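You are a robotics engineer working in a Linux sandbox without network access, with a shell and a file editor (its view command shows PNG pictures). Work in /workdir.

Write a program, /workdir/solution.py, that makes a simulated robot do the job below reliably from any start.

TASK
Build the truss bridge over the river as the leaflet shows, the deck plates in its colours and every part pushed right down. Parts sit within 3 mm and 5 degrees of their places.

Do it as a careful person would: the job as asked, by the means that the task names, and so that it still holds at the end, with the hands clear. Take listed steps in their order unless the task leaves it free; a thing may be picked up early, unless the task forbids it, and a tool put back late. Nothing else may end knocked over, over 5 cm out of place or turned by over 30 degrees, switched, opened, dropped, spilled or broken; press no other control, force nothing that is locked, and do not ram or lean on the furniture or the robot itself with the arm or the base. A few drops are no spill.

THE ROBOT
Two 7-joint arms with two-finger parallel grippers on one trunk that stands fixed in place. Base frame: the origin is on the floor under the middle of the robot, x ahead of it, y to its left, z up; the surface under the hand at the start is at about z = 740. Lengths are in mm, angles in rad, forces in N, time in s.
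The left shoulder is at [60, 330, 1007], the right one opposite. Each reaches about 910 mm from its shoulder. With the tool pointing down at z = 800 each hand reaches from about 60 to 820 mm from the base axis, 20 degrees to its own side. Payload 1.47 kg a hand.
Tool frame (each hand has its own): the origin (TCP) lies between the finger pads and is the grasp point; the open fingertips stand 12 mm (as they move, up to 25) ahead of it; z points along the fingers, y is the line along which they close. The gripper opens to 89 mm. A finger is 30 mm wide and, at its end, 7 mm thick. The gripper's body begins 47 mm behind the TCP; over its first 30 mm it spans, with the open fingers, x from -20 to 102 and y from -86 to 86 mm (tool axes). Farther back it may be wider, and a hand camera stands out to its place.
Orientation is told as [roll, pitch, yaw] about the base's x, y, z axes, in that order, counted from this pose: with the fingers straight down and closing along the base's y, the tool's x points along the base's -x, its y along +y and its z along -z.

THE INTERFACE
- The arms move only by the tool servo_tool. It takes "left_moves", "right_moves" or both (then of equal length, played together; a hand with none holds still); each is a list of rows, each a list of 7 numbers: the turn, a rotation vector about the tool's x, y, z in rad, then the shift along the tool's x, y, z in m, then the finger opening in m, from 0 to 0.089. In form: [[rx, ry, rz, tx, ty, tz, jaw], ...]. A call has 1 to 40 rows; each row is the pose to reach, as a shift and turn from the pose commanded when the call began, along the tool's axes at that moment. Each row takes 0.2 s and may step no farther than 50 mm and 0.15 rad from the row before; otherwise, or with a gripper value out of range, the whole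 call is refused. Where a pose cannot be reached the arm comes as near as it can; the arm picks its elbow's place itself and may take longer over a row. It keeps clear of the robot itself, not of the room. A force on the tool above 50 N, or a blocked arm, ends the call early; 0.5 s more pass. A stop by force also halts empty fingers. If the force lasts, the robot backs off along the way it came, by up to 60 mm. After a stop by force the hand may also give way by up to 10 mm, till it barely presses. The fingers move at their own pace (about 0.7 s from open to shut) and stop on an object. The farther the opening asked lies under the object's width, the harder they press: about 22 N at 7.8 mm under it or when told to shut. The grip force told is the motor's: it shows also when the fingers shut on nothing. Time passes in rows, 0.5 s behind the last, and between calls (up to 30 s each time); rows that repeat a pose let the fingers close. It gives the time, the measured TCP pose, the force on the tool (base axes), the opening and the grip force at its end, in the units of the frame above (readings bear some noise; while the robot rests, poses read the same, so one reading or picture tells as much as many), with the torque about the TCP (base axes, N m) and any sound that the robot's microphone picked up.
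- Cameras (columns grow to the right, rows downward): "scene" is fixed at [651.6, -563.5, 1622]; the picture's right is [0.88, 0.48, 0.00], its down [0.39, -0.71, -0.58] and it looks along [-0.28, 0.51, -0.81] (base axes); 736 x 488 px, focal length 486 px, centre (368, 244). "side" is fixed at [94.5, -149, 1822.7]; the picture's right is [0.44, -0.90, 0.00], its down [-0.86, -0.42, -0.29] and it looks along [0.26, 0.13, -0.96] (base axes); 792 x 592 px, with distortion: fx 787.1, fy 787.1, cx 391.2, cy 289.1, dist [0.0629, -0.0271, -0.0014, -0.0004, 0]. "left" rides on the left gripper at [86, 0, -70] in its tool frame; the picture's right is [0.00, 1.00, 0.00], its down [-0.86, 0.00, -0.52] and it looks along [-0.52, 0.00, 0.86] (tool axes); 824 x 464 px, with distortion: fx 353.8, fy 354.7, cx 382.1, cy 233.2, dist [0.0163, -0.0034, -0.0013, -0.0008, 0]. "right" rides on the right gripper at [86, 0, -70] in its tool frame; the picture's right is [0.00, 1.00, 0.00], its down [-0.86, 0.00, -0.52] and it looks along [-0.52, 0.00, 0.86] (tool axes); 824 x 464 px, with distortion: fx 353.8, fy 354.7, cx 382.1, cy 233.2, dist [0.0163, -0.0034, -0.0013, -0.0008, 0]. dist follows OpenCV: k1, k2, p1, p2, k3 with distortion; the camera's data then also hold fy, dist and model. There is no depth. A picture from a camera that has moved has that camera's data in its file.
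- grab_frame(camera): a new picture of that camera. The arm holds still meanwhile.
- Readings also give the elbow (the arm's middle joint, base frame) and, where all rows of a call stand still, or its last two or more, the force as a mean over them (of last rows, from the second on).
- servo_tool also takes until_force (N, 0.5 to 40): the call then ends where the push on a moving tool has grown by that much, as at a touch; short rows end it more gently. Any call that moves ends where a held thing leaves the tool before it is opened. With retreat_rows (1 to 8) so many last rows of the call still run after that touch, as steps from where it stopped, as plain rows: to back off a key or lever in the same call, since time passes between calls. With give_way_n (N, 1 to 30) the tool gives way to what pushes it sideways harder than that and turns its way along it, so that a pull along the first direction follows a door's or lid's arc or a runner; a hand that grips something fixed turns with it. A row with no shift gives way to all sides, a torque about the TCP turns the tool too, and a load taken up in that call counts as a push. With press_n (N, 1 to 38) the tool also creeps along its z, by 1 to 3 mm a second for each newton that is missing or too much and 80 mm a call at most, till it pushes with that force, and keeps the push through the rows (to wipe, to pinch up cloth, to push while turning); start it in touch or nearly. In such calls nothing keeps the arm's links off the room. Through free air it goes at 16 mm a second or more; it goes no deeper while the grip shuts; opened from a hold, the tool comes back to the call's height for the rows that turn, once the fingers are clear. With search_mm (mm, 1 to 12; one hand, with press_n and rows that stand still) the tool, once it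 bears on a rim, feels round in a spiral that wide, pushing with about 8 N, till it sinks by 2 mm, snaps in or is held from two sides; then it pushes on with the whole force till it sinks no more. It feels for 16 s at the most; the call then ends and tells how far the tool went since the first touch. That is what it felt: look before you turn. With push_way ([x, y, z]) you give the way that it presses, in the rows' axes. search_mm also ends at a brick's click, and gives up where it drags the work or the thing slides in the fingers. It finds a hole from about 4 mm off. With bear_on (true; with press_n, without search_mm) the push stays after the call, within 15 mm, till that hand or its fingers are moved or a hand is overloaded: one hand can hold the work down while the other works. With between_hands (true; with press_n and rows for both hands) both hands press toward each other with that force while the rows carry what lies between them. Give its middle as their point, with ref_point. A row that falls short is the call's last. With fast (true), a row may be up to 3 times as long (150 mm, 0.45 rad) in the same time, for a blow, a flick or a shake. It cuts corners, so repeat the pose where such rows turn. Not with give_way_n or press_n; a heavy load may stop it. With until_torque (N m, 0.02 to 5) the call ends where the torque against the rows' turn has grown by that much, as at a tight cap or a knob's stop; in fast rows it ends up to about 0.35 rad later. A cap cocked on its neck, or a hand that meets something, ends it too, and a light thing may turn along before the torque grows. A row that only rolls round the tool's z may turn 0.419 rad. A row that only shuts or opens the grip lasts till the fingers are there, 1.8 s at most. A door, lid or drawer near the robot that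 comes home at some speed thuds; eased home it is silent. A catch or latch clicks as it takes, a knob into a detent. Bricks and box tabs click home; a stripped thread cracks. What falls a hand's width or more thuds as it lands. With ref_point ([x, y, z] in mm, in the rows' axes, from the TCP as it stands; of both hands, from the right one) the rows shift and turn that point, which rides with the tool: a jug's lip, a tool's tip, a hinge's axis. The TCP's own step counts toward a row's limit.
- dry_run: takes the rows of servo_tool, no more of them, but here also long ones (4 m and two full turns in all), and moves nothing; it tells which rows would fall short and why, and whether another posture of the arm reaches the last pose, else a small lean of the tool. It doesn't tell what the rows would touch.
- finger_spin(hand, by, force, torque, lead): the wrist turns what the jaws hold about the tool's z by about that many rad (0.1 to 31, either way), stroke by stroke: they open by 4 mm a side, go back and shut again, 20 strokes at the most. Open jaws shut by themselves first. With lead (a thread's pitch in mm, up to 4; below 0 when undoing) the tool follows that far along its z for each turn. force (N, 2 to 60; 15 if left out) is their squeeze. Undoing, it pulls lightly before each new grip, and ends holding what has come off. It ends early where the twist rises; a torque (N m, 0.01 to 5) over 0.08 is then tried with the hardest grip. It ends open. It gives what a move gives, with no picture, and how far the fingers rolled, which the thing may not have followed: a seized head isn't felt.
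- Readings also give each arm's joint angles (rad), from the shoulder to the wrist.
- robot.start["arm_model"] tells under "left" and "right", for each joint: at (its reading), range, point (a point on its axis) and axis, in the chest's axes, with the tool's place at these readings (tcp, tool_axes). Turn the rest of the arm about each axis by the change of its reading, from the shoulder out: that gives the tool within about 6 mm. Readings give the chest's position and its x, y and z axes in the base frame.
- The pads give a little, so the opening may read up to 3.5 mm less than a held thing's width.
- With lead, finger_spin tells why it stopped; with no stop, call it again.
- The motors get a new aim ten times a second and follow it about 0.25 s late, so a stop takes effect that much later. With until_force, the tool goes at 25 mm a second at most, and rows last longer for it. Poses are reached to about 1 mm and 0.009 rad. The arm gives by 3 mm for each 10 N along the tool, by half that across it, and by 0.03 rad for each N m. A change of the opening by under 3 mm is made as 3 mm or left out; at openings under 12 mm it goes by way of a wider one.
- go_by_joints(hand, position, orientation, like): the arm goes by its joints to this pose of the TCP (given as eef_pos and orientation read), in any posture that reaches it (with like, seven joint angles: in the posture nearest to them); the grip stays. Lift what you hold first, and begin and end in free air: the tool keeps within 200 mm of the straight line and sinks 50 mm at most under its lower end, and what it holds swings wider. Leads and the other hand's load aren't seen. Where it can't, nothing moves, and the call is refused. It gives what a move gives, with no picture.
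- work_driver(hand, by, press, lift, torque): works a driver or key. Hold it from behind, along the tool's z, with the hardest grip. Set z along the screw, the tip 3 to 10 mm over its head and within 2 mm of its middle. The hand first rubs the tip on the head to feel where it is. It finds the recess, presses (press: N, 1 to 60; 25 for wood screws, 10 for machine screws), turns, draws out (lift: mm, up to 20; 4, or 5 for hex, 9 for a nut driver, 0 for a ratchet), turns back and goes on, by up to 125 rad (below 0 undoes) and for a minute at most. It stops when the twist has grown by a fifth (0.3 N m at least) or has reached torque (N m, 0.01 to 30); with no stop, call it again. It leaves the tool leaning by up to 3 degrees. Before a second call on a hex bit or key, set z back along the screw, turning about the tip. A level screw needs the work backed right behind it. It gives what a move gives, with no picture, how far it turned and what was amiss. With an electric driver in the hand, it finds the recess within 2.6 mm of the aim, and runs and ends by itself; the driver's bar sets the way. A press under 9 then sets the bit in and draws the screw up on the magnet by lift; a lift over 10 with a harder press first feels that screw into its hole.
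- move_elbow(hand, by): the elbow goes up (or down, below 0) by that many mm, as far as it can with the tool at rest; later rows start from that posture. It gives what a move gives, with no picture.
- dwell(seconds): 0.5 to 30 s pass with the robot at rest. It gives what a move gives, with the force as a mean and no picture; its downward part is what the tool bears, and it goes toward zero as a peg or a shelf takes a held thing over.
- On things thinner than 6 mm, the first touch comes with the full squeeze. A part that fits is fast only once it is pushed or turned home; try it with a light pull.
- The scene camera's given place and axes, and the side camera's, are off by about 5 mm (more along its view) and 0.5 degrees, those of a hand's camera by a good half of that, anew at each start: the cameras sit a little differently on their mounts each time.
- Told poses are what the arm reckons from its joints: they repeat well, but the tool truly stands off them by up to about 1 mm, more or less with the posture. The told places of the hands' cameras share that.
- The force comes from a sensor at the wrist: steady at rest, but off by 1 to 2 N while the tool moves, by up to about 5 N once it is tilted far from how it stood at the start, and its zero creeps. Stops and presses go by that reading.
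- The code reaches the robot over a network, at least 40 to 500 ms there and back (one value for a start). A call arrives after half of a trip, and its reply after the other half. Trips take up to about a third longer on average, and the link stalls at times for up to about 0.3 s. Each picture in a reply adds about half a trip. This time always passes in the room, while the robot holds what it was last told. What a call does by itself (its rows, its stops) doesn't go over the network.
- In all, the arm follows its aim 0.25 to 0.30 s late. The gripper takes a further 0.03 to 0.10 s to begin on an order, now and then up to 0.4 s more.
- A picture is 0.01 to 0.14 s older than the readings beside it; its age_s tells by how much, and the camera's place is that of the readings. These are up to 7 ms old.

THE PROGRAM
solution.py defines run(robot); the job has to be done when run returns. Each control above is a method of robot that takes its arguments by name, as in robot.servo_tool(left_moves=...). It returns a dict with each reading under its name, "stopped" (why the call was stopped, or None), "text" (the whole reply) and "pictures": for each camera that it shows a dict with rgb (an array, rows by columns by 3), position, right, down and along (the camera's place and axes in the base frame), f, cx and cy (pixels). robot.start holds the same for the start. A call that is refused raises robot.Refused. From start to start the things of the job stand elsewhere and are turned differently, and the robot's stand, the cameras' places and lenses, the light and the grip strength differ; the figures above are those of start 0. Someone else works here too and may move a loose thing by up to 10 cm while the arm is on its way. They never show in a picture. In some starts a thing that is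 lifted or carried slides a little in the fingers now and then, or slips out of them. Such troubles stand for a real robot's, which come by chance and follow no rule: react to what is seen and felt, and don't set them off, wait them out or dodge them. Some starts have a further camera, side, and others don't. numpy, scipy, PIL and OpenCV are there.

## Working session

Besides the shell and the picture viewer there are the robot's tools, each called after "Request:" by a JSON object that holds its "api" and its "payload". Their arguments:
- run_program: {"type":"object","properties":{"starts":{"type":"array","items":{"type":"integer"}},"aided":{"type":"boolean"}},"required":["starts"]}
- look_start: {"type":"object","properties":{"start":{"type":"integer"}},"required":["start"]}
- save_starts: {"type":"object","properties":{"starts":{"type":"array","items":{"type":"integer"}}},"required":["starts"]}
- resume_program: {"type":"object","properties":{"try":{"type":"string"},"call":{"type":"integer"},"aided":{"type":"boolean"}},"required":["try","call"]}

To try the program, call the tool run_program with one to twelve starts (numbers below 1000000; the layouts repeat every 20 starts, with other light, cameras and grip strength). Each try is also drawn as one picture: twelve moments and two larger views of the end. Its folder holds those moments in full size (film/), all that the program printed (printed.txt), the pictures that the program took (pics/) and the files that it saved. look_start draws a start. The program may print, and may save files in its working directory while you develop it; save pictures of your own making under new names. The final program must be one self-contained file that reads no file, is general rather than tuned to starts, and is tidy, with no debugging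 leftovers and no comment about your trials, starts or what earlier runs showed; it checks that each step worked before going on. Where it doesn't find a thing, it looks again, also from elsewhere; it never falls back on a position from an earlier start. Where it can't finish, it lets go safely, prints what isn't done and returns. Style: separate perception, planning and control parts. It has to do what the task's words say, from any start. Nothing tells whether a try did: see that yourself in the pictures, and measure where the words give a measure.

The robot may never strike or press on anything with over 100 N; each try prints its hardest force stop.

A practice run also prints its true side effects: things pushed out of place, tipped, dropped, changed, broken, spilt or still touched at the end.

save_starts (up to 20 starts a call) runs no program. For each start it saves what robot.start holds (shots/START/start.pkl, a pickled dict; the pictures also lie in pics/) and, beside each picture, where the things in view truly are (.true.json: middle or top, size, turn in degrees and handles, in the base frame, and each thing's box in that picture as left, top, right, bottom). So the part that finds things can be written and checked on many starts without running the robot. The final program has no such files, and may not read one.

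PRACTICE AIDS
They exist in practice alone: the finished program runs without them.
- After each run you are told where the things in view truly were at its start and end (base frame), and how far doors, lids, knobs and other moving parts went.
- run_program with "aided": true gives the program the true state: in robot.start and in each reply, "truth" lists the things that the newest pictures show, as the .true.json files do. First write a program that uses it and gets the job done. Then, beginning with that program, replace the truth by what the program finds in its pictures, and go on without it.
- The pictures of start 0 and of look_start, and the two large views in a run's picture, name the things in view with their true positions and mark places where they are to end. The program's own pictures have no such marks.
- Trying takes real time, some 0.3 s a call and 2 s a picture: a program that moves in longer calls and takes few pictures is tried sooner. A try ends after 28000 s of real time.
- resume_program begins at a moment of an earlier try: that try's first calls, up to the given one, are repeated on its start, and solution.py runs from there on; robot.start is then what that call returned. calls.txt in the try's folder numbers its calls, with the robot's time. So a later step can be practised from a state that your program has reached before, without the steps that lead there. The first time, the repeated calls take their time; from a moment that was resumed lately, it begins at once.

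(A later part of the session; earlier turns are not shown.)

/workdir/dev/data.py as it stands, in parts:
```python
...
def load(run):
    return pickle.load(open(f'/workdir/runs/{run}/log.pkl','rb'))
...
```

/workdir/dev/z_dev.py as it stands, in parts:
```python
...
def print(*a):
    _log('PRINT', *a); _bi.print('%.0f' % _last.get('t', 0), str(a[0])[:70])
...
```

```bash
cd /workdir && ls runs/026_start502/pics | head -80 | tr '\n' ' '; cat runs/026_start502/printed.txt; sed -n 1,330p dev/g_build.py
```

```text
000_left.json 000_left.png 000_right.json 000_right.png 000_scene.json 000_scene.png 000_side.json 000_side.png 003_left.json 003_left.png 004_right.json 004_right.png 015_left.json 015_left.png 017_left.json 017_left.png 020_left.json 020_left.png 022_left.json 022_left.png 027_left.json 027_left.png 029_left.json 029_left.png 040_right.json 040_right.png 042_right.json 042_right.png 045_right.json 045_right.png 047_right.json 047_right.png 052_right.json 052_right.png 054_right.json 054_right.png 058_left.json 058_left.png 063_left.json 063_left.png 067_left.json 067_left.png 074_left.json 074_left.png 078_left.json 078_left.png 080_left.json 080_left.png 084_right.json 084_right.png 088_right.json 088_right.png 093_right.json 093_right.png 099_right.json 099_right.png 102_right.json 102_right.png 105_right.json 105_right.png 108_left.json 108_left.png 113_left.json 113_left.png 120_left.json 120_left.png 123_left.json 123_left.png 125_left.json 125_left.png 130_left.json 130_left.png 132_left.json 132_left.png 135_left.json 135_left.png 139_left.json 139_left.png 142_left.json 142_left.png The part slipped out of the fingers.
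No part can be brought to the girder at (0, 0) on the base.
No part can be brought to the girder at (0, 0) on the base.
No part can be brought to the girder at (0, 0) on the base.
No part can be brought to the girder at (0, 0) on the base.
Not done: the girder at (0, 0) on the base, the blue plate at (-22, 0) on the base, the blue plate at (22, 0) on the base, the yellow plate at (-66, 0) on the base, the yellow plate at (66, 0) on the base, the red plate at (-110, 0) on the base, the red plate at (110, 0) on the base, the truss at (0, -31) on the base, the truss at (0, 31) on the base, the tie at (-75, 0) on the base, the tie at (75, 0) on the base, the tie at (0, 0) on the base


# ----------------------------------------------------------------------------
# Control: the job
# ----------------------------------------------------------------------------

class Builder:
    HOVER = 30.0
    ENTRY = 15.0
    MOST_MOVES = 90
    MOST_SETBACKS = 20
    MOST_SWEEPS = 3

    def __init__(self, robot):
        readings = dict(robot.start)
        self.arms = {hand: Arm(robot, hand, readings) for hand in HANDS}
        self.arm = self.arms["left"]
        self.bench = self.planner = None
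        self.steps, self.kit = [], []
        self.held = self.move = None
        self.doubt, self.sweeps, self.halts = None, 0, 0

    # Getting about

    def rest(self, arm, site):
        return pose((340, site[1, 3] / 2 + 420 * arm.side, 1000), tool_axes(arm.side * np.pi / 2))

    def steer(self, goal):
        """Takes the working hand and its load clear of everything to a pose; tells whether it arrived."""
        arm, load, carried = self.arm, gripper(max(self.arm.jaw, self.arm.opening)), ()
        if self.held:
            part, hold = self.held
            load, carried = load + part.shape.solids.moved(inverse(hold)), (part,)
        arm.raise_elbow()
        stops = self.planner.route(arm.hand, arm.aim, arm.joints, goal, load, self.bench.obstacles(*carried),
                                   50 if self.held and not self.missing() else 90)
        return stops is not None and arm.move(*stops)

    def untangle(self):
        """Takes the hand high up, where the arm can swing back into its upright posture."""
        arm = self.arm
        high = np.array([430, arm.side * np.clip(arm.side * arm.aim[1, 3], 50, 450), 1060])
        self.steer(pose(high, arm.aim[:3, :3]))
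        arm.swing(pose(high, tool_axes(arm.chain.bearing(high) + np.pi)))

    def travel(self, goal):
        def settled():
            return self.held or not self.arm.tangled

        if not (settled() and self.steer(goal) and settled()):
            self.untangle()
            if not self.steer(goal):
                raise Setback(f"The {self.arm.hand} hand did not get where it was to go.")

    def park(self):
        rest = self.rest(self.arm, self.bench.site)
        if gap(self.arm.aim, rest)[0] > 10:
            self.travel(rest)

    def work_with(self, hand):
        """Makes a hand the working one; the other waits out of its way."""
        if hand != self.arm.hand:
            self.park()
            self.arm = self.arms[hand]
        return self.arm

    # Looking over the workplace

    def find_site(self):
        for x, y, yaw in ((400, 250, 0.2), (330, 170, 0.6), (480, 200, 0.3), (400, 380, 0.1)):
            for arm in self.arms.values():
                arm.jaw = WIDEST
                arm.swing(pose((x, y * arm.side, 1060), tool_axes(yaw * arm.side, 0.45)))
            views = {hand: [arm.look()] for hand, arm in self.arms.items()}
            site = find_base(views["left"] + views["right"])
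            if site is not None:
                return site, views
        raise Setback("The river base was not found.")

    def feel_height(self, arm, site):
        """Touches the base with the shut fingers; gives its pose at the height that was felt."""
        reach, arm.jaw = finger_reach(0) + BASE.size[2] / 2, 0.0
        touch = pose(site[:3, 3] + reach * EZ, arm.aim[:3, :3])
        arm.move(shifted(touch, 70 * EZ))
        arm.move(shifted(touch, 12 * EZ), stride=5, until_force=5)
        arm.move(shifted(touch, -12 * EZ), stride=2, until_force=4)
        rise = arm.pose[2, 3] - touch[2, 3]
        arm.move(shifted(arm.aim, 40 * EZ))
        arm.jaw = WIDEST
        return shifted(site, rise * EZ) if abs(rise) < 10 else site

    def calibrate_camera(self, arm, site, views):
        """Learns from the base how a camera sits and tints; gives the base's pose as it sees it."""
        above, around = site[:3, 3] + 142 * EZ, []
        yaws = arm.chain.bearing(above) + arm.side * np.array([1, 3, 5, 7]) * np.pi / 4
        arm.swing(pose(above + 80 * EZ, tool_axes(yaws[0])))
        site = self.feel_height(arm, site)
        for yaw in yaws:
            arm.move(pose(above, tool_axes(yaw)))
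            around.append(arm.look())
        arm.move(shifted(arm.aim, 110 * EZ))
        worth, arm.seat, site = calibrate(around, arm.seat, site)
        if worth < 0.5:
            raise Setback(f"The {arm.hand} hand's camera does not see the base as expected.")
        for view in around + views:
            view.frame = view.tool @ arm.seat
        arm.cast = board_cast(around + views, site)
        for view in views:
            view.cast, view.masks = arm.cast, {}
        return site

    def survey_poses(self, arm, site):
        return [pose(site[:3, 3] + (x, y * arm.side, z), tool_axes(yaw * arm.side, pitch))
                for x, y, z, yaw, pitch in ((112, 288, 264, 0.4, 0.3), (70, 410, 285, np.pi / 2, 0.45))]

    def read_leaflet(self, views):
        """Finds the leaflet and gives the tints that it shows for the deck plates."""
        for y in (None, -100, -200, 0):
            if y is not None:
                arm = self.work_with("right")
                arm.swing(pose(self.bench.site[:3, 3] + (30, y, 280), tool_axes(-0.2, 0.2)))
                views = [arm.look()]
            plan = find_plan(views, self.bench.site)
            tints = None if plan is None else read_plan(views, plan)
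            if tints:
                self.bench.leaflet = Bench.LEAFLET.moved(plan @ inverse(PLAN_ON_LEAFLET))
                return tints
        raise Setback("The leaflet could not be read.")

    def prepare(self):
        site, views = self.find_site()
        self.arms["right"].swing(self.rest(self.arms["right"], site))
        sites = []
        for hand, arm in self.arms.items():
            sites.append(self.calibrate_camera(arm, site, views[hand]))
            for tool in self.survey_poses(arm, site):
                arm.swing(tool)
                views[hand].append(arm.look())
            arm.swing(self.rest(arm, site))
        site = pose(np.mean(sites, 0)[:3, 3], Rotation.from_matrix(np.array(sites)[:, :3, :3]).mean().as_matrix())
        self.bench = Bench(site)
        self.planner = Planner(self.bench, {hand: arm.chain for hand, arm in self.arms.items()})
        views = views["left"] + views["right"]
        self.steps = building_steps(Part(BASE, None, site), self.read_leaflet(views))
        order = (PLATE, TRUSS, GIRDER, PIER, TIE)
        self.kit = sorted(((place.shape, place.tint) for step in self.steps for place in step),
                          key=lambda kind: order.index(kind[0]))
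        self.bench.update(views, self.kit)

    def missing(self):
        return bool(self.bench.lacking(self.kit))

    def look_around(self, point, distance=280):
        """Pictures of a spot from several sides."""
        views = []
        for hand in self.planner.hands_for(point):
            for tool in self.planner.lookouts(hand, point, distance, 0.3 * self.sweeps)[:3 - len(views)]:
                self.work_with(hand).jaw = WIDEST
                try:
                    self.travel(tool)
                    views.append(self.arm.look())
                except Setback as setback:
                    print(setback)
        return views

    def take_stock(self, point):
        views = self.look_around(np.r_[point[:2], self.bench.table + 20])
        self.bench.update(views, self.kit)
        if views and self.missing():
            self.bench.update(views, self.kit, point)

    def search(self):
        """Looks again around the spot in doubt and, while parts are missing, everywhere."""
        if self.doubt is not None:
            self.take_stock(self.doubt)
        if self.missing() and self.sweeps < self.MOST_SWEEPS:
            self.sweeps += 1
            for spot in apply(self.bench.site, [(0, 40, 0), (-300, 0, 0), (-380, 220, 0),
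                                                (300, 0, 0), (380, 220, 0)]):
                if self.missing():
                    self.take_stock(spot)

    # Handling one part

    def approach(self, move):
        """Brings a hand before a part; tells whether the move is still good on a close look."""
        part = move.part
        self.work_with(move.hand).jaw = move.jaw
        self.travel(backed(move.pick, STANDOFF))
        self.doubt = part.frame[:3, 3]
        views = [self.arm.look()]
        if not self.bench.confirm(views, part, 16):
            self.bench.forget(part)
            raise Setback(f"The {part.shape.name} is no longer where it was.")
        self.bench.refresh(views, part)
        return self.planner.revise(move) and self.arm.move(backed(move.pick, 50))

    def holding(self):
        return self.held is not None and self.arm.opening > self.move.width / 2

    def regard(self):
        """Measures how the held part sits in the fingers; gives the picture."""
        if not self.holding():
            raise Setback("The part slipped out of the fingers.")
        part, hold = self.held
        views, tool = [self.arm.look()], self.arm.pose
        part.frame = tool @ inverse(hold)
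        self.bench.follow_in_hand(views, part, tool, self.move.origin)
        self.held = part, inverse(part.frame) @ tool
        return views

    def pick_up(self, move):
        arm, part = self.arm, move.part
        arm.move(move.pick, stride=5, until_force=8)
        if gap(arm.pose, move.pick)[0] > 2.5:
            raise Setback(f"The fingers met something on their way to the {part.shape.name}.")
        arm.grip(move.width - 10)
        if not -5 < arm.opening - move.width < 2 or \
                not self.bench.follow_in_hand([arm.look()], part, arm.pose, move.origin):
            arm.grip(move.jaw)
            raise Setback(f"The fingers did not close on the {part.shape.name}.")
        self.held, self.move, arm.jaw = (part, inverse(part.frame) @ arm.pose), move, 0.0
        if not arm.move(shifted(arm.aim, self.HOVER * EZ), stride=8):
            raise Setback(f"The {part.shape.name} did not come up freely.")

    def lower(self, target):
        """Lowers the held part until it bears."""
        tool = target @ self.held[1]
        self.arm.move(shifted(tool, self.ENTRY * EZ), stride=5, until_force=6)
        self.arm.move(shifted(tool, -5 * EZ), stride=2, until_force=6)

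    def sticks_above(self, target):
        return self.arm.pose[2, 3] > (target @ self.held[1])[2, 3] + 2.5

    def let_go(self, opening):
        """Opens the fingers and backs off; gives pictures of the part from two places."""
        arm, (part, hold) = self.arm, self.held
        part.frame, self.held = arm.pose @ inverse(hold), None
        self.doubt = part.frame[:3, 3]
        arm.grip(opening)
        arm.move(backed(arm.aim, STANDOFF), stride=15)
        views, aside = [arm.look()], self.planner.aside(arm.hand, arm.aim, opening)
        if aside is not None and arm.move(aside):
            views.append(arm.look())
        return views

    def set_down(self, target, release):
        part, hold = self.held
        self.travel(shifted(target @ hold, self.HOVER * EZ))
        self.regard()
        self.lower(target)
        if not self.bench.confirm(self.let_go(release), part, 12):
            self.bench.parts.remove(part)
            raise Setback(f"The {part.shape.name} did not stay as it was set down.")

    def built_places(self):
        return [place for step in self.steps for place in step if place.part]

    def measure_supports(self, views, place):
        """Refits what a part is to sit on. Plates hide the girder, so it goes by all the parts."""
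        measured = self.built_places() if place.shape is PLATE else place.supports
        for other in measured:
            self.bench.follow_seated(views, other.part, other.nominal[2, 3])
        if place.shape is PLATE:
            girder = place.supports[0]
            drifts = {other: (other.part.frame - self.bench.site @ other.nominal)[:3, 3] for other in measured}
            along = self.bench.site[:3, 0]
            error = (np.median(list(drifts.values()), 0) - drifts[girder]) @ along
            girder.part.frame = shifted(girder.part.frame, error * along)

    def push_home(self, place):
        """One attempt at setting the held part in; tells whether it went right down."""
        arm, part = self.arm, self.held[0]
        self.measure_supports(self.regard(), place)
        target = place.goal() @ place.turned_like(part.frame)
        self.lower(target)
        if self.sticks_above(target):
            arm.press(9, [arm.aim] * 3)
        if self.sticks_above(target):
            arm.move(shifted(arm.aim, 2 * EZ))
            arm.press(9, [arm.aim] * 3, search_mm=3)
        self.centre(place)
        # The arm gives outward under load, so a slanted push is the one that acts straight down.
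        arm.press(10, [arm.aim] * 3, slant=0.4)
        self.regard()
        # The camera sees a held truss only edge-on, which tells its height less exactly.
        return place.seats_well(part.frame, 5 if part.shape is TRUSS else 2.8)

    def centre(self, place):
        """Shifts the held part, with those under it, to the middle of the play that their pegs leave."""
        drift = (self.bench.site @ place.nominal - self.arm.pose @ inverse(self.held[1]))[:3, 3]
        self.arm.move(shifted(self.arm.aim, np.clip(drift, -1.5, 1.5) * [1, 1, 0]))

    def build_in(self, move):
        part, place = move.part, move.place
        self.travel(shifted(move.target @ self.held[1], self.HOVER * EZ))
        for _ in range(3):
            if self.push_home(place):
                break
            self.arm.move(shifted(self.arm.aim, 10 * EZ), shifted(move.target @ self.held[1], self.HOVER * EZ),
                          stride=5)
        else:
            raise Setback(f"The {part.shape.name} would not go into its place.")
        views = self.let_go(move.release)
        if not self.bench.follow_released(views, part):
            self.bench.parts.remove(part)
            raise Setback(f"The {part.shape.name} did not stay in its place.")
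        if not place.seats_well(part.frame, 3.5):
            raise Setback(f"The {part.shape.name} does not sit right.")
        part.frame = part.frame @ place.turned_like(part.frame)
        part.seated, place.part, self.sweeps = True, part, 0
        self.bench.follow_seated(views, part, place.nominal[2, 3])
        self.check_neighbours(views, place)

    def check_neighbours(self, views, place):
        """Makes sure that setting a part in has not lifted one of its kind out of its seat."""
        for other in self.built_places():
            if other is not place and other.shape is place.shape:
                part, before = other.part, other.part.frame
                seeing = self.bench.in_full_view(views, part)
                if seeing and self.bench.follow_released(seeing, part) and not other.seats_well(part.frame, 4.5):
                    part.seated, other.part = False, None
                    raise Setback(f"A {part.shape.name} has come out of its place.")
                part.frame = before

    def drag(self, move):
        arm = self.arm
        arm.move(shifted(move.pick, -4 * EZ), stride=4, until_force=4)
        if gap(arm.pose, move.pick)[0] > 5:
            raise Setback(f"The fingers did not come down on the {move.part.shape.name}.")
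```

View /workdir/runs/026_start502/film/06_205s.png

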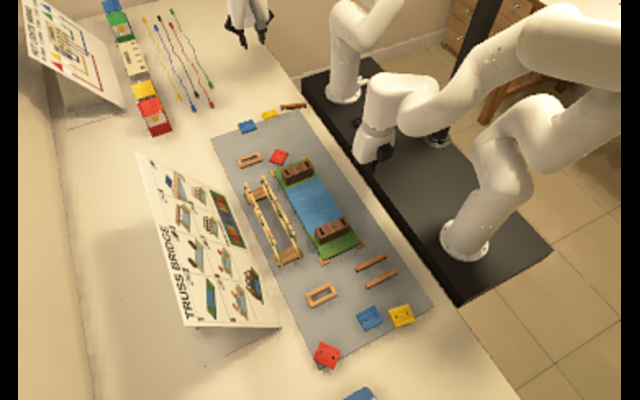

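```bash
cd /workdir && python - <<'E'
import cv2, json, numpy as np
d='runs/026_start502/pics/'
names=['108_left','113_left','120_left','123_left']
ims=[]
for n in names:
    im=cv2.imread(d+n+'.png'); j=json.load(open(d+n+'.json'))
    print(n,{k:j[k] for k in j if k in('position','along','right','down','t','age_s')})
    cv2.putText(im,n,(10,25),0,0.8,(0,0,255),2); ims.append(im)
cv2.imwrite('v/a.png',np.vstack([np.hstack(ims[:2]),np.hstack(ims[2:])]))
E
cat dev/d_ctl.py; sed -n 330,372p dev/g_build.py
```

```text
108_left {'position': [270.1, -25.6, 927.8], 'right': [-1.0, 0.001, 0.002], 'down': [0.0019, 0.8601, 0.5102], 'along': [-0.0012, 0.5102, -0.8601], 'age_s': 0.105}
113_left {'position': [270.1, -25.0, 846.4], 'right': [-1.0, 0.0008, 0.0018], 'down': [0.0016, 0.8598, 0.5107], 'along': [-0.0011, 0.5107, -0.8598], 'age_s': 0.105}
120_left {'position': [62.3, 104.8, 999.3], 'right': [0.2941, 0.9558, -0.0004], 'down': [0.8175, -0.2513, 0.5182], 'along': [0.4952, -0.1526, -0.8553], 'age_s': 0.093}
123_left {'position': [193.4, 36.7, 1039.0], 'right': [-0.9552, 0.2959, 0.0019], 'down': [0.2948, 0.9509, 0.0938], 'along': [0.026, 0.0902, -0.9956], 'age_s': 0.085}


# ----------------------------------------------------------------------------
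# Control: one arm
# ----------------------------------------------------------------------------

class Setback(Exception):
    """A step did not work out as planned."""


class Arm:
    """An arm with its gripper and camera. `aim` is the pose last commanded."""

    TURN = 0.14

    def __init__(self, robot, hand, readings):
        self.robot, self.hand, self.readings = robot, hand, readings
        chest = pose(readings["chest position"], np.array(readings["chest axes"]).T)
        self.chain = Chain(robot.start["arm_model"][hand], chest)
        self.side = self.chain.side
        self.aim, self.jaw = self.pose, min(self.opening, WIDEST)
        picture = robot.start["pictures"][hand]
        axes = Rotation.from_matrix(np.array([picture[k] for k in ("right", "down", "along")]).T)
        self.seat, self.cast = inverse(self.pose) @ pose(picture["position"], axes.as_matrix()), None

    @property
    def pose(self):
        roll, pitch, yaw = self.readings[self.hand + "_orientation"]
        return pose(self.readings[self.hand + "_eef_pos"], tool_axes(yaw, pitch, roll))

    @property
    def opening(self):
        return self.readings[self.hand + "_opening"]

    @property
    def joints(self):
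        return np.array(self.readings[self.hand + "_joint angles"])

    @property
    def tangled(self):
        """Whether the shoulder or the wrist has flipped over or is about to."""
        return abs(self.joints[2]) > 1.8 or abs(self.joints[4]) > 2.2 or self.joints[5] < 0.15

    def look(self):
        picture = self.robot.grab_frame(camera=self.hand)["pictures"][self.hand]
        return View(picture, self.pose, self.opening, self.seat, self.cast)

    def play(self, poses, **options):
        """One call through some poses; tells whether the last one was reached."""
        steps = [inverse(self.aim) @ tool for tool in poses]
        rows = [[*rotvec(step[:3, :3]), *(step[:3, 3] / 1000), self.jaw / 1000] for step in steps]
        reply = self.robot.servo_tool(**{self.hand + "_moves": rows}, **options)
        self.readings.update(reply)
        stopped, (distance, angle) = reply["stopped"] or "", gap(poses[-1], self.pose)
        if "now the measured one" in stopped or angle > 0.02:
            self.aim = self.pose
        else:
            self.aim = pose((self.pose if distance > 1.3 else poses[-1])[:3, 3], poses[-1][:3, :3])
        if "left the tool" in stopped:
            raise Setback("The part slipped out of the fingers.")
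        return not stopped and distance < 12 and angle < 0.06

    def move(self, *stops, stride=30.0, **options):
        """Goes straight from stop to stop; tells whether the last one was reached."""
        poses = self.chain.path(self.aim, self.joints, stops, stride, self.TURN)
        while poses:
            turned = np.cumsum([gap(a, b)[1] for a, b in zip([self.aim] + poses, poses[:40])])
            count = int(np.sum(turned < 3.0))
            if not self.play(poses[:count], **options):
                return False
            poses = poses[count:]
        return True

    def swing(self, goal):
        """Goes by the joints, high in the free air, into the posture with the elbow upright."""
        yaw, pitch, roll = Rotation.from_matrix(goal[:3, :3] @ FINGERS_DOWN).as_euler("ZYX")
        upright = self.chain.posture(goal)
        try:
            self.readings.update(self.robot.go_by_joints(
                hand=self.hand, position=goal[:3, 3].tolist(), orientation=[roll, pitch, yaw],
                like=(self.joints if upright is None else upright).tolist()))
            self.aim = self.pose
        except self.robot.Refused:
            self.move(goal)

    def raise_elbow(self):
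        """The elbow sags sideways over long moves, which takes reach from the wrist."""
        upright = self.chain.posture(self.aim)
        if upright is None:
            return
        sag = self.chain.forward(upright)[1][3] - self.chain.forward(self.joints)[1][3]
        if np.linalg.norm(sag) > 70 and sag[2] > 5:
            try:
                self.readings.update(self.robot.move_elbow(hand=self.hand, by=float(sag[2])))
            except self.robot.Refused:
                pass

    def grip(self, jaw):
        self.jaw = float(np.clip(jaw, 0, WIDEST))
        self.play([self.aim] * 3)

    def press(self, force, poses, slant=0.0, **options):
        """Pushes down, whatever way the fingers point, and by `slant` towards the shoulder."""
        way = unit(slant * unit((self.chain.shoulder - self.aim[:3, 3]) * [1, 1, 0]) - EZ)
        self.play(poses, press_n=force, push_way=(way @ self.aim[:3, :3]).tolist(), **options)
            raise Setback(f"The fingers did not come down on the {move.part.shape.name}.")
        arm.press(5, [shifted(arm.aim, share * move.shift) for share in np.linspace(0, 1, 20)])
        move.part.frame = shifted(move.part.frame, move.shift)
        arm.move(backed(arm.aim, STANDOFF), stride=15)

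    # The whole job

    def next_move(self, places):
        """The next move for one of some open places; the shortest way first."""
        self.bench.slots.update({place: (place.shape, place.goal()) for place in places})
        pairs = [(part, place) for place in places for part in self.bench.loose()
                 if (part.shape, part.tint) == (place.shape, place.tint)]
        for part, place in sorted(pairs, key=lambda pair: gap(pair[0].frame, pair[1].goal())[0]):
            move = self.planner.plan(part, place)
            if move:
                part.stuck, self.halts = False, 0
                return move
        for part, _ in pairs:
            part.stuck, self.doubt = True, part.frame[:3, 3]
        self.halts += 1
        raise Setback(f"No part can be brought to {places[0].name}.")

    def advance(self, places):
        """Makes the next move. Its pick counts as failed, and is shunned, unless it gets through."""
        self.doubt = None
        move = self.next_move(places)
        self.planner.failed.append(move.pick)
        if not self.approach(move):
            return
        if isinstance(move, Drag):
            self.drag(move)
        elif move.place:
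            self.pick_up(move)
            self.build_in(move)
        else:
            self.pick_up(move)
            self.set_down(move.target, move.release)
        self.planner.failed.pop()

    def empty_hand(self):
        """After a setback: puts back what the working hand still holds, and backs it off."""
        arm = self.arm
        if self.held:
```

View /workdir/v/a.png

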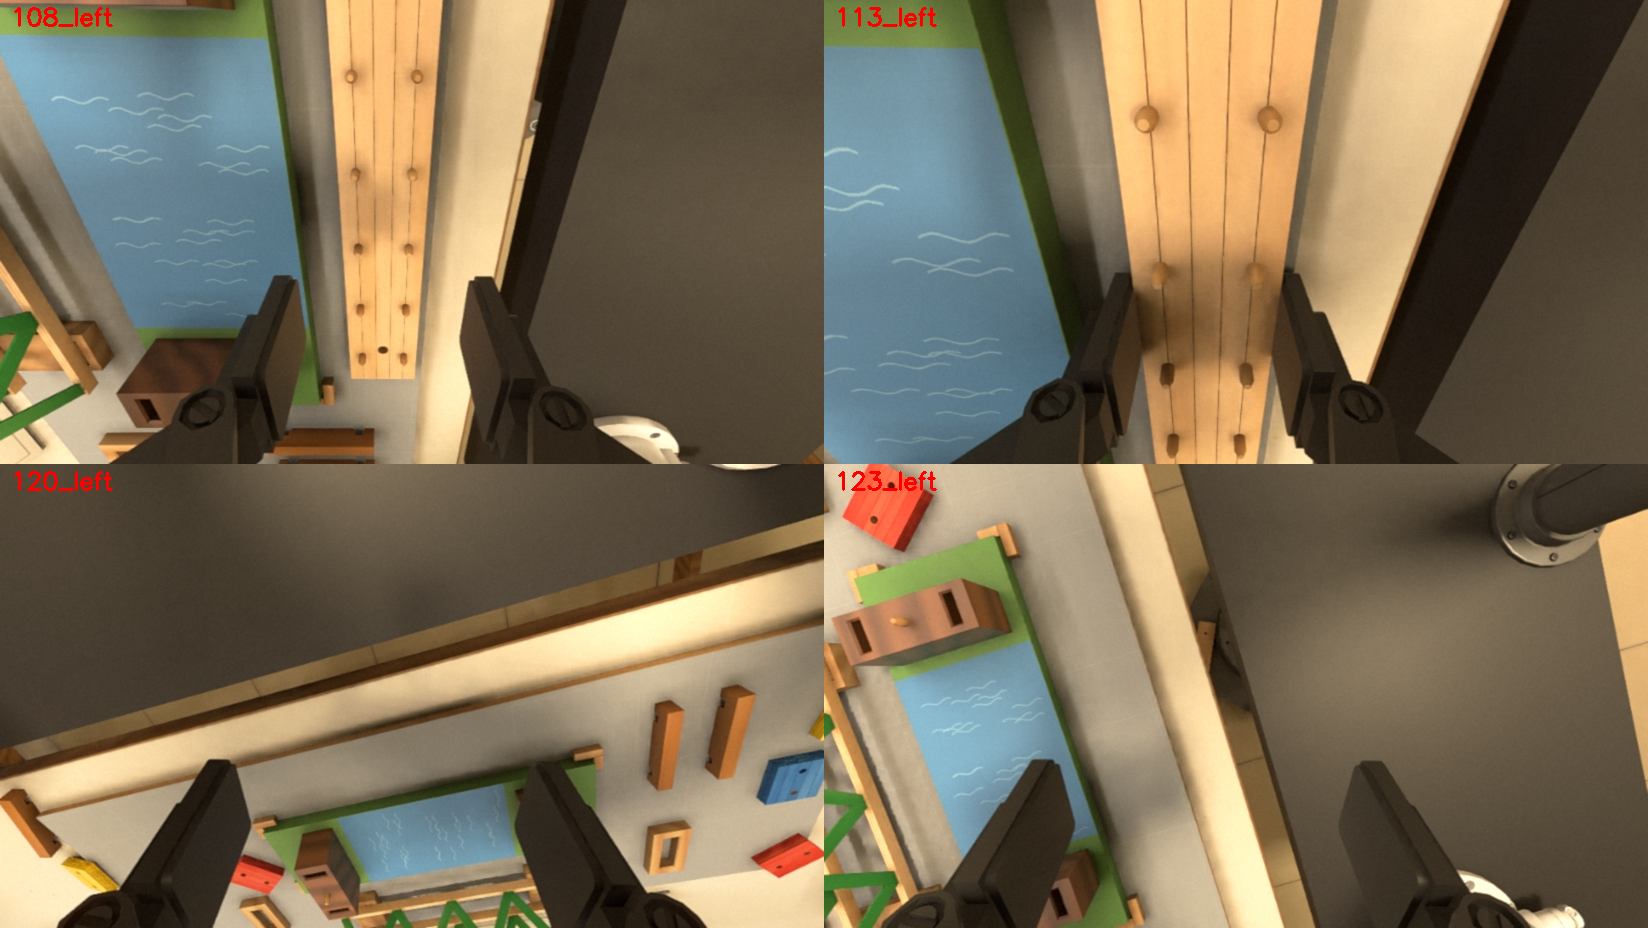

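```bash
cd /workdir && cat dev/e_plan.py
```

```text
# ----------------------------------------------------------------------------
# Planning: the order of building, grasps and routes
# ----------------------------------------------------------------------------

STANDOFF = 80.0


class Place:
    """Where a part goes. It sits by two points of its own on the places under it."""

    def __init__(self, shape, tint, position, yaw, seats):
        self.shape, self.tint, self.seats = shape, tint, seats
        self.nominal = pose(position, rot(EZ * yaw))
        self.part = None

    @property
    def name(self):
        kind = f"{self.tint} plate" if self.shape is PLATE else self.shape.name
        return f"the {kind} at ({self.nominal[0, 3]:.0f}, {self.nominal[1, 3]:.0f}) on the base"

    @property
    def supports(self):
        return list(dict.fromkeys(under for under, _ in self.seats))

    def goal(self):
        """The part's pose on the supports as they were last seen."""
        own = np.array([point for _, point in self.seats], float)
        found = np.array([apply(under.part.frame @ inverse(under.nominal) @ self.nominal, point)
                          for under, point in self.seats])
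        yaws = [np.arctan2(*(points[1] - points[0])[1::-1]) for points in (own, found)]
        axes = rot(EZ * (yaws[1] - yaws[0]))
        return pose(found.mean(0) - axes @ own.mean(0), axes)

    def turned_like(self, frame):
        """A part fits both ways round: gives the half turn, or none, that relates a pose to the goal."""
        return pose(axes=rot(EZ * np.pi * (frame[:3, 0] @ self.goal()[:3, 0] < 0)))

    def seats_well(self, frame, rise):
        """Whether a part at that pose is in its place and right down.

        Pegs and slots leave a part that is right down no room to be off sideways by a little.
        """
        errors = np.array([apply(frame @ self.turned_like(frame), point) - apply(self.goal(), point)
                           for _, point in self.seats])
        return np.abs(errors).max() < 5.5 and errors[:, 2].max() < rise and frame[2, 2] > np.cos(0.08)


def building_steps(base, tints):
    """The leaflet's steps in their order; each is a list of places."""
    ground, crosswise = Place(BASE, None, (0, 0, 0), 0, []), np.pi / 2
    ground.part = base
    piers = [Place(PIER, "wood", (x, 0, 27), crosswise, [(ground, (a, 0, -20)) for a in (-25, 25)])
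             for x in PIER_PLACES]
    girder = Place(GIRDER, "wood", (0, 0, 52), 0,
                   [(pier, (x, 0, -5)) for pier, x in zip(piers, PIER_PLACES)])
    plates = [Place(PLATE, tint, (x, 0, 62), 0, [(girder, (0, y, -5)) for y in (-14, 14)])
              for x, tint in zip(PLATE_PLACES, tints)]
    trusses = [Place(TRUSS, "wood", (0, y, 84.5), 0,
                     [(pier, (x, 0, -37.5)) for pier, x in zip(piers, PIER_PLACES)])
               for y in TRUSS_PLACES]
    ties = [Place(TIE, "wood", (x, 0, 124), crosswise,
                  [(truss, (y, 0, -2)) for truss, y in zip(trusses, TRUSS_PLACES)])
            for x in TIE_PLACES]
    return [piers, [girder], plates[2:4], plates[1::3], plates[::5], trusses[:1], trusses[1:],
            ties[::2], ties[1:2]]


class Grasp:
    """A way to hold a part. `hold` is the tool's pose in the part's frame."""

    def __init__(self, hold, width, cost):
        self.hold, self.width, self.cost = hold, width, cost


def pad_contact(shape, tip):
    """Where pads whose tips are at that pose would meet a part: its width between them,
    its middle, the area touched and the centre of that area. None if they do not grip."""
    points = apply(tip, grid(np.arange(-17, 17.1, 2), [0], np.arange(1, -36, -2)))
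    inside = (np.abs(apply(inverse(tip), points)[:, 0]) < 15.5) & (apply(inverse(tip), points)[:, 2] < 0)
    solids, across = shape.solids, tip[:3, 1]
    local = (points - solids.frames[:, None, :3, 3]) @ solids.frames[:, :3, :3]
    own_across = np.abs(across @ solids.frames[:, :3, :3])
    met = ((np.abs(local) < solids.halves[:, None]) | (own_across[:, None] > 0.9)).all(2)
    faces, areas = [], []
    for side in (-1, 1):
        extent = side * solids.frames[:, :3, 3] @ across + (own_across * solids.halves).sum(1)
        heights = np.where(met, extent[:, None], -np.inf).max(0)
        faces.append(heights.max())
        areas.append(inside & (heights > heights.max() - 0.3))
    both = areas[0] & areas[1]
    if both.sum() * 4 < 80:
        return None
    return sum(faces), (faces[1] - faces[0]) / 2, both.sum() * 4, points[both].mean(0)


@functools.cache
def grasps(shape, up):
    """The grasps of a part that has that face up, the surest first."""
    up, found = np.array(up), []
    thickness = shape.size @ np.abs(up)
    for across in np.vstack([np.eye(3), -np.eye(3)]):
        if abs(across @ up) > 0.5 or shape.size @ np.abs(across) > 76:
            continue
        side = np.cross(across, up)
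        length = min(shape.size @ np.abs(side), 130)
        for pitch, offset, share in itertools.product(
                np.radians(np.arange(-60, 61, 15)),
                (0, -0.15, 0.15, -0.25, 0.25, -0.35, 0.35, -0.42, 0.42), (1, 0.8, 0.62, 0.45, 0.3)):
            corner = 15 * abs(np.sin(pitch))
            depth = share * min(thickness - 1.5, 19 + corner)
            approach = -np.cos(pitch) * up - np.sin(pitch) * side
            tip = pose(offset * length * side + (thickness / 2 - depth + corner) * up,
                       np.array([np.cross(across, approach), across, approach]).T)
            contact = pad_contact(shape, tip)
            if contact:
                width, middle, area, centre = contact
                hold = nudged(tip, [0, middle, -finger_reach(width - 2), 0, 0, 0])
                lever = abs(centre @ side) * (0.04 if shape is not TIE else 0.02)
                found.append(Grasp(hold, width, 2 * abs(pitch) + lever + 300 / area + 2 * (1 - share)))
    return sorted(found, key=lambda grasp: grasp.cost)


def strut_grasps(face):
    """Grasps of a truss by a diagonal, from one face. They slant so that the hand can both
    take it up lying and hold it upright."""
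    found = []
    for strut, pitch, depth in itertools.product(TRUSS.solids.frames[2:6], (0.85, 0.7, 1.0), (8, 4.5, 2.2)):
        upward = strut[:3, 0] * np.sign(strut[2, 0])
        approach = -np.cos(pitch) * face - np.sin(pitch) * upward
        across = np.sin(pitch) * face - np.cos(pitch) * upward
        tip = pose(strut[:3, 3] - depth * face + 15 * across,
                   np.array([across, np.cross(approach, across), approach]).T)
        cost = 4 / depth + 2 * abs(pitch - 0.85) + 0.01 * abs(strut[0, 3])
        found.append(Grasp(backed(tip, finger_reach(7)), 9.0, cost))
    return sorted(found, key=lambda grasp: grasp.cost)


class Move:
    """One carry of a part, to its place in the bridge or to a spot on the board."""

    def __init__(self, hand, part, grasp, jaw, target, release, place):
        self.hand, self.part, self.grasp, self.jaw = hand, part, grasp, jaw
        self.target, self.release, self.place = target, release, place
        self.pick, self.width, self.origin = part.frame @ grasp.hold, grasp.width, part.frame


class Drag:
    """A slide of a part under the shut fingertips, to where it can be grasped."""

    def __init__(self, hand, part, pick, shift):
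        self.hand, self.part, self.pick, self.shift = hand, part, pick, shift
        self.jaw, self.width, self.origin = 0.0, 0.0, part.frame


def backed(tool, distance):
    return shifted(tool, -distance * tool[:3, 2])


class Planner:
    OUTSKIRTS = mirrored((505, 900, -185, 600, -18, 4), (560, 900, -185, 600, -18, 100))
    SPOTS = np.vstack([grid(range(200, 351, 25), range(-90, 151, 30), [0]),
                       grid((420, 460), range(-60, 181, 40), [0]), grid((0, 50, 100), [-95], [0])])

    def __init__(self, bench, chains):
        self.bench, self.chains = bench, chains
        self.outskirts = self.OUTSKIRTS.moved(bench.site)
        self.failed = []

    def hands_for(self, position):
        """The hands that may work at a position, the nearer first."""
        left = position[1] - self.bench.site[1, 3] * 0.7
        hands = HANDS if left > 0 else HANDS[::-1]
        return hands if abs(left) < 130 else hands[:1]

    def reach_cost(self, hand, tool):
        chain = self.chains[hand]
        joints = chain.posture(tool)
        if joints is None or chain.leeway(joints) < 0 or \
                chain.forearm(joints).clearance(self.bench.leaflet) < 15:
            return np.inf
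        return 2 * max(0, 0.2 - chain.leeway(joints)) + 3 * max(0, 0.35 - chain.wrist_bend(joints))

    def tool_cost(self, hand, tool, width, spares, obstacles):
        """What speaks against closing or opening the fingers at a pose, and the opening for it."""
        if tool[2, 2] > -0.45 or abs(tool[2, 1]) > 0.8 or \
                fingers(width).moved(tool).clearance(obstacles, 1) < 0.3:
            return np.inf, None
        options = []
        for rank, spare in enumerate(spares):
            jaw = min(width + spare, WIDEST)
            shape = gripper(jaw)
            swept = sum((shape.moved(backed(tool, back)) for back in (20, 45, STANDOFF)), shape.moved(tool))
            if swept.clearance(obstacles, 1) > 0.3:
                tight = shape.grown([2.5, 2.5, 0]).moved(tool).clearance(obstacles, 1) < 0
                options.append((0.5 * rank + 1.2 * tight + (swept.clearance(self.outskirts, 1) < 0), jaw))
                if not tight:
                    break
        if not options:
            return np.inf, None
        cost, jaw = min(options)
        cost += 3 * max(0, abs(tool[2, 1]) - 0.3)
        cost += 2 * sum(gap(tool, other)[0] < 10 and gap(tool, other)[1] < 0.2 for other in self.failed)
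        lift = np.clip(self.bench.table + 130 - tool[2, 3], 40, 90) * EZ
        stops = [tool, shifted(tool, lift), backed(tool, STANDOFF)]
        if tool[2, 2] > -0.95:
            stops.append(shifted(stops[2], lift / 2))
        return cost + 2 * max(self.reach_cost(hand, stop) for stop in stops), jaw

    def direct(self, part, place, limit):
        """The best single carry of a part into its place, if one costs less than the limit."""
        obstacles, goal = self.bench.obstacles(part), place.goal()
        goals = [goal, nudged(goal, [0, 0, 0, 0, 0, np.pi])]
        if part.shape is PLATE and part.frame[2, 2] < 0:
            part.frame = part.frame @ HALF_TURN
        lowest, best = limit, None
        for rank, hand in enumerate(self.hands_for(part.frame[:3, 3])):
            for grasp in grasps(part.shape, tuple(upper_face(part.frame))):
                if grasp.cost >= lowest:
                    break
                cost = grasp.cost + 0.5 * rank + 2 * np.arccos(np.clip(-grasp.hold[2, 2], -1, 1)) ** 2
                if cost >= lowest:
                    continue
                pick, ends = part.frame @ grasp.hold, []
                for goal in goals:
                    end_cost, release = self.tool_cost(hand, goal @ grasp.hold, grasp.width, (12, 7), obstacles)
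                    turns = [self.chains[hand].wrist_turn(tool, 0) for tool in (pick, goal @ grasp.hold)]
                    ends.append((end_cost + 0.05 * np.ptp(turns), release, goal))
                end_cost, release, goal = min(ends, key=lambda end: end[0])
                if cost + end_cost >= lowest:
                    continue
                start_cost, jaw = self.tool_cost(hand, pick, grasp.width, (18, 9), obstacles)
                if cost + end_cost + start_cost < lowest:
                    lowest = cost + end_cost + start_cost
                    best = Move(hand, part, grasp, jaw, goal, release, place)
        return best

    def free_poses(self, hand, part, up):
        """Poses on the board with that face up and room around them, the roomiest first."""
        side, standing, found = -self.chains[hand].side, self.bench.standing(part), []
        for spot, yaw in itertools.product(self.SPOTS * [side, 1, 1], np.arange(4) * np.pi / 4):
            frame = self.bench.site @ pose(spot + 40 * EZ, rot(EZ * yaw) @ align(up, EZ))
            frame = self.bench.laid_flat(part.shape, frame)
            room = Solids(frame, part.shape.size / 2).clearance(standing + self.bench.grounds[2], 45)
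            if room > 14 and np.abs(self.bench.slope(part.shape, frame)).max() < 0.01:
                found.append((room - 0.03 * np.hypot(abs(spot[0]) - 230, spot[1]), frame))
        found.sort(key=lambda item: -item[0])
        return [frame @ pose(axes=rot(up * turn)) for _, frame in found for turn in (0, np.pi)]

    def set_down(self, hand, grasp, poses, obstacles):
        """The carries with one grasp that end in one of some poses."""
        for target in poses:
            cost, release = self.tool_cost(hand, target @ grasp.hold, grasp.width, (20,), obstacles)
            if cost < 1.5:
                yield target, release

    def leads_on(self, part, frame, suits):
        before, part.frame = part.frame, frame
        suited = suits(part)
        part.frame = before
        return suited

    def dragged(self, part, suits):
        """A drag after which `suits` holds, or None."""
        obstacles, middle = self.bench.obstacles(part), part.frame[:3, 3]
        if part.shape is TRUSS:
            return None
        central = np.linalg.norm(part.solids.frames[:, :2, 3] - middle[:2], axis=1) < 12
        top = part.solids.corners()[central, :, 2].max()
        hand, touches = self.hands_for(middle)[0], []
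        for lean, swing, turn in itertools.product((0.3, 0.55, -0.3, 0.85), (0, -0.6, 0.6), (0, np.pi)):
            heading = self.chains[hand].bearing(middle) + swing
            tool = pose(middle, rot(EZ * heading) @ rot(-EY * lean) @ tool_axes(turn))
            corners = fingers(0).moved(tool).corners().reshape(-1, 3)
            tip = corners[corners[:, 2] < corners[:, 2].min() + 0.5].mean(0)
            touches.append(shifted(tool, [*middle[:2], top] - tip))
        touches = sorted(((self.tool_cost(hand, tool, 0, (4,), obstacles)[0] + 2 * tool[2, 2], tool)
                          for tool in touches), key=lambda touch: touch[0])
        ways = np.roll(spokes(8), len(self.failed), 0) @ self.bench.site[:3, :3].T
        # Dragged across a side that is narrow for its height, a part tips instead of sliding.
        height = part.shape.size @ np.abs(upper_face(part.frame))
        ways = ways[(np.abs(ways @ part.frame[:3, :3]) * height < 0.7 * part.shape.size).all(1)]
        for shift in np.vstack([far * ways for far in (45, 90, 140)]):
            rooms = [part.solids.moved(pose(share * shift + 2 * EZ)).clearance(obstacles, 1)
                     for share in np.linspace(0, 1, 7)]
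            if min(rooms) < min(rooms[0], 1) - 0.5:
                continue
            usable = [tool for cost, tool in touches[:4] if np.isfinite(
                cost + self.tool_cost(hand, shifted(tool, shift), 0, (4,), obstacles)[0])]
            if usable and self.leads_on(part, shifted(part.frame, shift), suits):
                return Drag(hand, part, usable[0], shift)
        return None

    def carrying_grasps(self, hand, part, ups, obstacles):
        """The best few grasps with which a part can be set down with one of some faces up."""
        up, options, usable = upper_face(part.frame), [], []
        for grasp, new_up in itertools.product(grasps(part.shape, tuple(up)), ups):
            lean = np.arccos(np.clip(-grasp.hold[:3, 2] @ new_up, -1, 1))
            if lean < 1.1 and abs(grasp.hold[:3, 1] @ new_up) < 0.5:
                options.append((grasp.cost + 4 * lean ** 2 * (new_up @ up < 0.5), grasp, new_up))
        for cost, grasp, new_up in sorted(options, key=lambda option: option[0]):
            if len(usable) >= 6 and cost > usable[5][0]:
                break
            lowest = (gripper(grasp.width).moved(grasp.hold).corners() @ new_up).min()
            room = lowest - (part.shape.solids.corners() @ new_up).min()
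            if room > 1:
                extra, jaw = self.tool_cost(hand, part.frame @ grasp.hold, grasp.width, (18, 9), obstacles)
                if np.isfinite(extra):
                    usable.append((cost + extra + (room < 2.5), grasp, new_up, jaw))
                    usable.sort(key=lambda option: option[0])
        return [option[1:] for option in usable[:6]]

    def staged(self, part, ups, suits):
        """A carry to a free spot, with one of some faces up, after which `suits` holds."""
        obstacles = self.bench.obstacles(part)
        for hand in self.hands_for(part.frame[:3, 3]):
            free = {tuple(up): self.free_poses(hand, part, up)[:120] for up in ups}
            for grasp, up, jaw in self.carrying_grasps(hand, part, ups, obstacles):
                ends = self.set_down(hand, grasp, free[tuple(up)], obstacles)
                for target, release in itertools.islice(ends, 4):
                    if self.leads_on(part, target, suits):
                        return Move(hand, part, grasp, jaw, target, release, None)
        return None

    def righted(self, part):
        """The best carry of a fallen truss into a free slot, or None."""
        obstacles, options = self.bench.obstacles(part), []
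        slots = [slot @ pose(axes=rot(EZ * turn)) for slot in self.bench.free_slots(TRUSS) for turn in (0, np.pi)]
        for hand, grasp in itertools.product(self.hands_for(part.frame[:3, 3]),
                                             strut_grasps(EY if part.frame[2, 1] > 0 else -EY)):
            cost, jaw = self.tool_cost(hand, part.frame @ grasp.hold, grasp.width, (12, 7), obstacles)
            for slot in slots if np.isfinite(cost) else ():
                end_cost, release = self.tool_cost(hand, slot @ grasp.hold, grasp.width, (12,), obstacles)
                options.append((grasp.cost + cost + end_cost, Move(hand, part, grasp, jaw, slot, release, None)))
        cost, move = min(options, key=lambda option: option[0], default=(np.inf, None))
        return move if np.isfinite(cost) else None

    def towards(self, part, place):
        """The carry into its place, or one that tips a lying part on towards upright."""
        move, up = self.direct(part, place, 4.5), upper_face(part.frame)
        if move is None and part.shape is TRUSS and self.bench.slot_at(TRUSS, part.frame) is None:
            move = self.righted(part)
        if move is None and part.shape in (PIER, TIE) and up[2] < 0.5:
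            move = self.staged(part, [EZ] if up[0] else [EX, -EX], lambda part: self.towards(part, place))
        return move

    def by_carrying(self, part, place):
        return (self.towards(part, place)
                or self.staged(part, [upper_face(part.frame)], lambda part: self.towards(part, place))
                or self.direct(part, place, 9))

    def making_room(self, part, suits):
        """A move of a loose neighbour after which `suits` holds, or None."""
        for other in self.bench.loose():
            if other is not part and other.solids.clearance(part.solids, 70) < 70 and \
                    self.leads_on(other, shifted(other.frame, -1000 * EZ), suits):
                move = self.staged(other, [upper_face(other.frame)], suits) or self.dragged(other, suits)
                if move:
                    return move
        return None

    def plan(self, part, place):
        """The next thing to do to bring a part into its place, or None."""
        def suits(_):
            return self.by_carrying(part, place)

        return suits(part) or self.making_room(part, suits) or self.dragged(part, suits)

    def revise(self, move):
        """Adapts a move to the part's newly measured pose; tells whether it is still good."""
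        distance, angle = gap(move.origin, move.part.frame)
        move.pick, move.origin = move.part.frame @ inverse(move.origin) @ move.pick, move.part.frame
        cost, _ = self.tool_cost(move.hand, move.pick, move.width, (move.jaw - move.width,),
                                 self.bench.obstacles(move.part))
        return distance < 10 and angle < 0.2 and np.isfinite(cost)

    def lookouts(self, hand, target, distance, turn):
        """Tool poses from which the hand's camera sees a point: from above and from two sides."""
        chain, obstacles, found = self.chains[hand], self.bench.obstacles(), []
        for pitches in ((0.45, 0.2), (0, 0.2, 0.45), (0, 0.2, 0.45)):
            for pitch, yaw in itertools.product(pitches, np.array([3, 2, 6, 1, 5, 7, 4]) * np.pi / 4):
                yaw = chain.bearing(target) + chain.side * (yaw + turn)
                axes = tool_axes(yaw, pitch)
                eye = target - distance * axes @ CAMERA_SIGHT
                tool = pose(eye - axes @ CAMERA_SEAT, axes)
                if all(abs(wrap(yaw - other)) > 1.2 for other, _ in found) and \
                        gripper(WIDEST).moved(tool).clearance(obstacles) > 25 and \
                        not self.bench.leaflet.hide(target[None], eye)[0] and \
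                        np.isfinite(self.reach_cost(hand, tool)):
                    found.append((yaw, tool))
                    break
        return [tool for _, tool in sorted(found, key=lambda item: chain.side * item[0])]

    def aside(self, hand, tool, opening):
        """A pose beside the given one for a second picture, or None."""
        obstacles, ways = self.bench.obstacles(), (70 * tool[:3, 1], -70 * tool[:3, 1])
        for way, rise in itertools.product(sorted(ways, key=lambda way: way[0]), (10, 40)):
            poses = [shifted(tool, share * (way + rise * EZ)) for share in (0.3, 0.6, 1)]
            if all(gripper(opening).moved(stop).clearance(obstacles) > 12 for stop in poses) and \
                    np.isfinite(self.reach_cost(hand, poses[-1])):
                return poses[-1]
        return None

    def route(self, hand, start, joints, goal, load, obstacles, lowest):
        """Poses to pass on the way to a goal: up, across and down. `load` rides on the tool."""
        chain, options = self.chains[hand], []

        def room(first, stops):
            poses = [first] + chain.path(first, joints, stops, 20, 0.15)
            return min(load.moved(tool).clearance(obstacles, 15) for tool in poses), poses

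        def raised(tool, height):
            return shifted(tool, EZ * max(0, height - load.moved(tool).corners()[..., 2].min()))

        for height, bulge in itertools.product(self.bench.table + np.arange(lowest, 300, 20), (0, 70, -70, 140)):
            ends = raised(start, height), raised(goal, height)
            across, poses = room(ends[0], ends[1:])
            stops = [*ends, goal]
            if bulge:
                stops.insert(1, shifted(poses[len(poses) // 2], -bulge * self.bench.site[:3, 1]))
                across, poses = room(ends[0], stops[1:3])
            if across < 3 or not all(chain.reaches(tool) for tool in poses[4::4] + poses[-1:]):
                continue
            if all(room(low, [high])[0] > min(3, room(low, [low])[0] - 1)
                   for low, high in zip((start, goal), ends)):
                if across >= 15:
                    return stops
                options.append((across, stops))
        return max(options, key=lambda option: option[0])[1] if options else None
```

```bash
cd /workdir && cp solution.py final_026.py && cp -r dev dev_bak12 && cat > solution.py <<'E'
def run(robot):
    s = robot.start
    print(s["text"][:1800])
    print("stopped:", s.get("stopped"))
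    for cam in ("left", "scene"):
        robot.grab_frame(camera=cam)
E
```

```text
(no output)
```

Request:
{"api": "resume_program", "payload": {"try": "026_start502", "call": 93}}

```text
start 502: the program ran to its end; ended at 206 s after 2 calls; force stops 0; side effects: bridge girder is still touched; picture: runs/027_start502/film.png
truly, at the start (base frame, mm): bridge pier middle [497.0, 259.0, 780.0], turned -84.0 degrees; bridge pier middle [264.0, -231.0, 780.0], turned -24.0 degrees; pegged girder middle [269.0, 60.0, 760.0], turned -90.0 degrees; deck plate middle [387.0, -146.0, 756.0], turned -49.0 degrees; deck plate middle [326.0, 424.0, 756.0], turned -100.0 degrees; deck plate middle [395.0, 395.0, 756.0], turned -90.0 degrees; deck plate middle [426.0, -310.0, 756.0], turned 89.0 degrees; deck plate middle [338.0, -333.0, 752.0], turned 84.0 degrees; deck plate middle [521.0, 421.0, 756.0], turned 40.0 degrees; side truss middle [473.0, 60.0, 798.0], turned -90.0 degrees; side truss middle [523.0, 60.0, 798.0], turned -90.0 degrees; notched tie middle [320.0, 278.0, 759.0], turned -90.0 degrees; notched tie middle [320.0, 327.0, 759.0], turned -90.0 degrees; notched tie middle [250.0, -336.0, 748.0], turned 72.0 degrees; river base middle [370.0, 60.0, 758.0], turned -90.0 degrees; bridge project board middle [395.0, 60.0, 752.0], turned -90.0 degrees
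truly, at the end (base frame, mm): bridge pier middle [371.0, 165.0, 785.0], turned -90.0 degrees; bridge pier middle [370.0, -45.0, 785.0], turned -90.0 degrees; pegged girder middle [213.0, 51.0, 55.0], turned -115.0 degrees; deck plate middle [387.0, -146.0, 756.0], turned -49.0 degrees; deck plate middle [326.0, 424.0, 756.0], turned -100.0 degrees; deck plate middle [395.0, 395.0, 756.0], turned -90.0 degrees; deck plate middle [426.0, -310.0, 756.0], turned 89.0 degrees; deck plate middle [338.0, -333.0, 752.0], turned 84.0 degrees; deck plate middle [521.0, 421.0, 756.0], turned 40.0 degrees; side truss middle [473.0, 60.0, 798.0], turned -90.0 degrees; side truss middle [523.0, 60.0, 798.0], turned -90.0 degrees; notched tie middle [320.0, 278.0, 759.0], turned -90.0 degrees; notched tie middle [320.0, 327.0, 759.0], turned -90.0 degrees; notched tie middle [250.0, -336.0, 748.0], turned 72.0 degrees; river base middle [371.0, 60.0, 758.0], turned -90.0 degrees; bridge project board middle [395.0, 60.0, 752.0], turned -90.0 degrees
t: 205.3
left_eef_pos: [200.4, 60.8, 839.6]
left_orientation: [0.005, 0.005, 1.588]
left_wrist_force: [0.4, -0.4, -0.5]
left_torque: [0.07, 0.06, -0.01]
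left_opening: 0.0
left_finger_force: 21.2
left_joint angles: [0.414, -0.449, 0.726, 2.782, 0.445, 0.752, -0.799]
left_elbow: [-38.1, 335.0, 1287.9]
right_eef_pos: [340.0, -390.1, 999.4]
right_orientation: [0.0, -0.004, -1.571]
right_wrist_force: [0.1, -0.2, -0.1]
right_torque: [0.04, 0.03, -0.01]
right_opening: 44.0
right_finger_force: 0.1
right_joint angles: [0.086, -0.688, -0.234, 2.524, -0.157, 1.295, -1.623]
right_elbow: [-85.0, -354.9, 1265.8]
left joints allow a turn about the tool's z of: [2.618, -4.363]
chest position: [-0.0, -0.1, 1007.0]
chest axes: [[1.0, 0.0, 0.0], [0.0, 1.0, 0.0], [0.0, 0.0, 1.0]]
heard: thud
stopped in row 8 (left hand): the held thing left the tool; the commanded pose is now the measured one
stopped: stopped in row 8 (left hand): the held thing left the tool; the commanded pose is now the measured one
```

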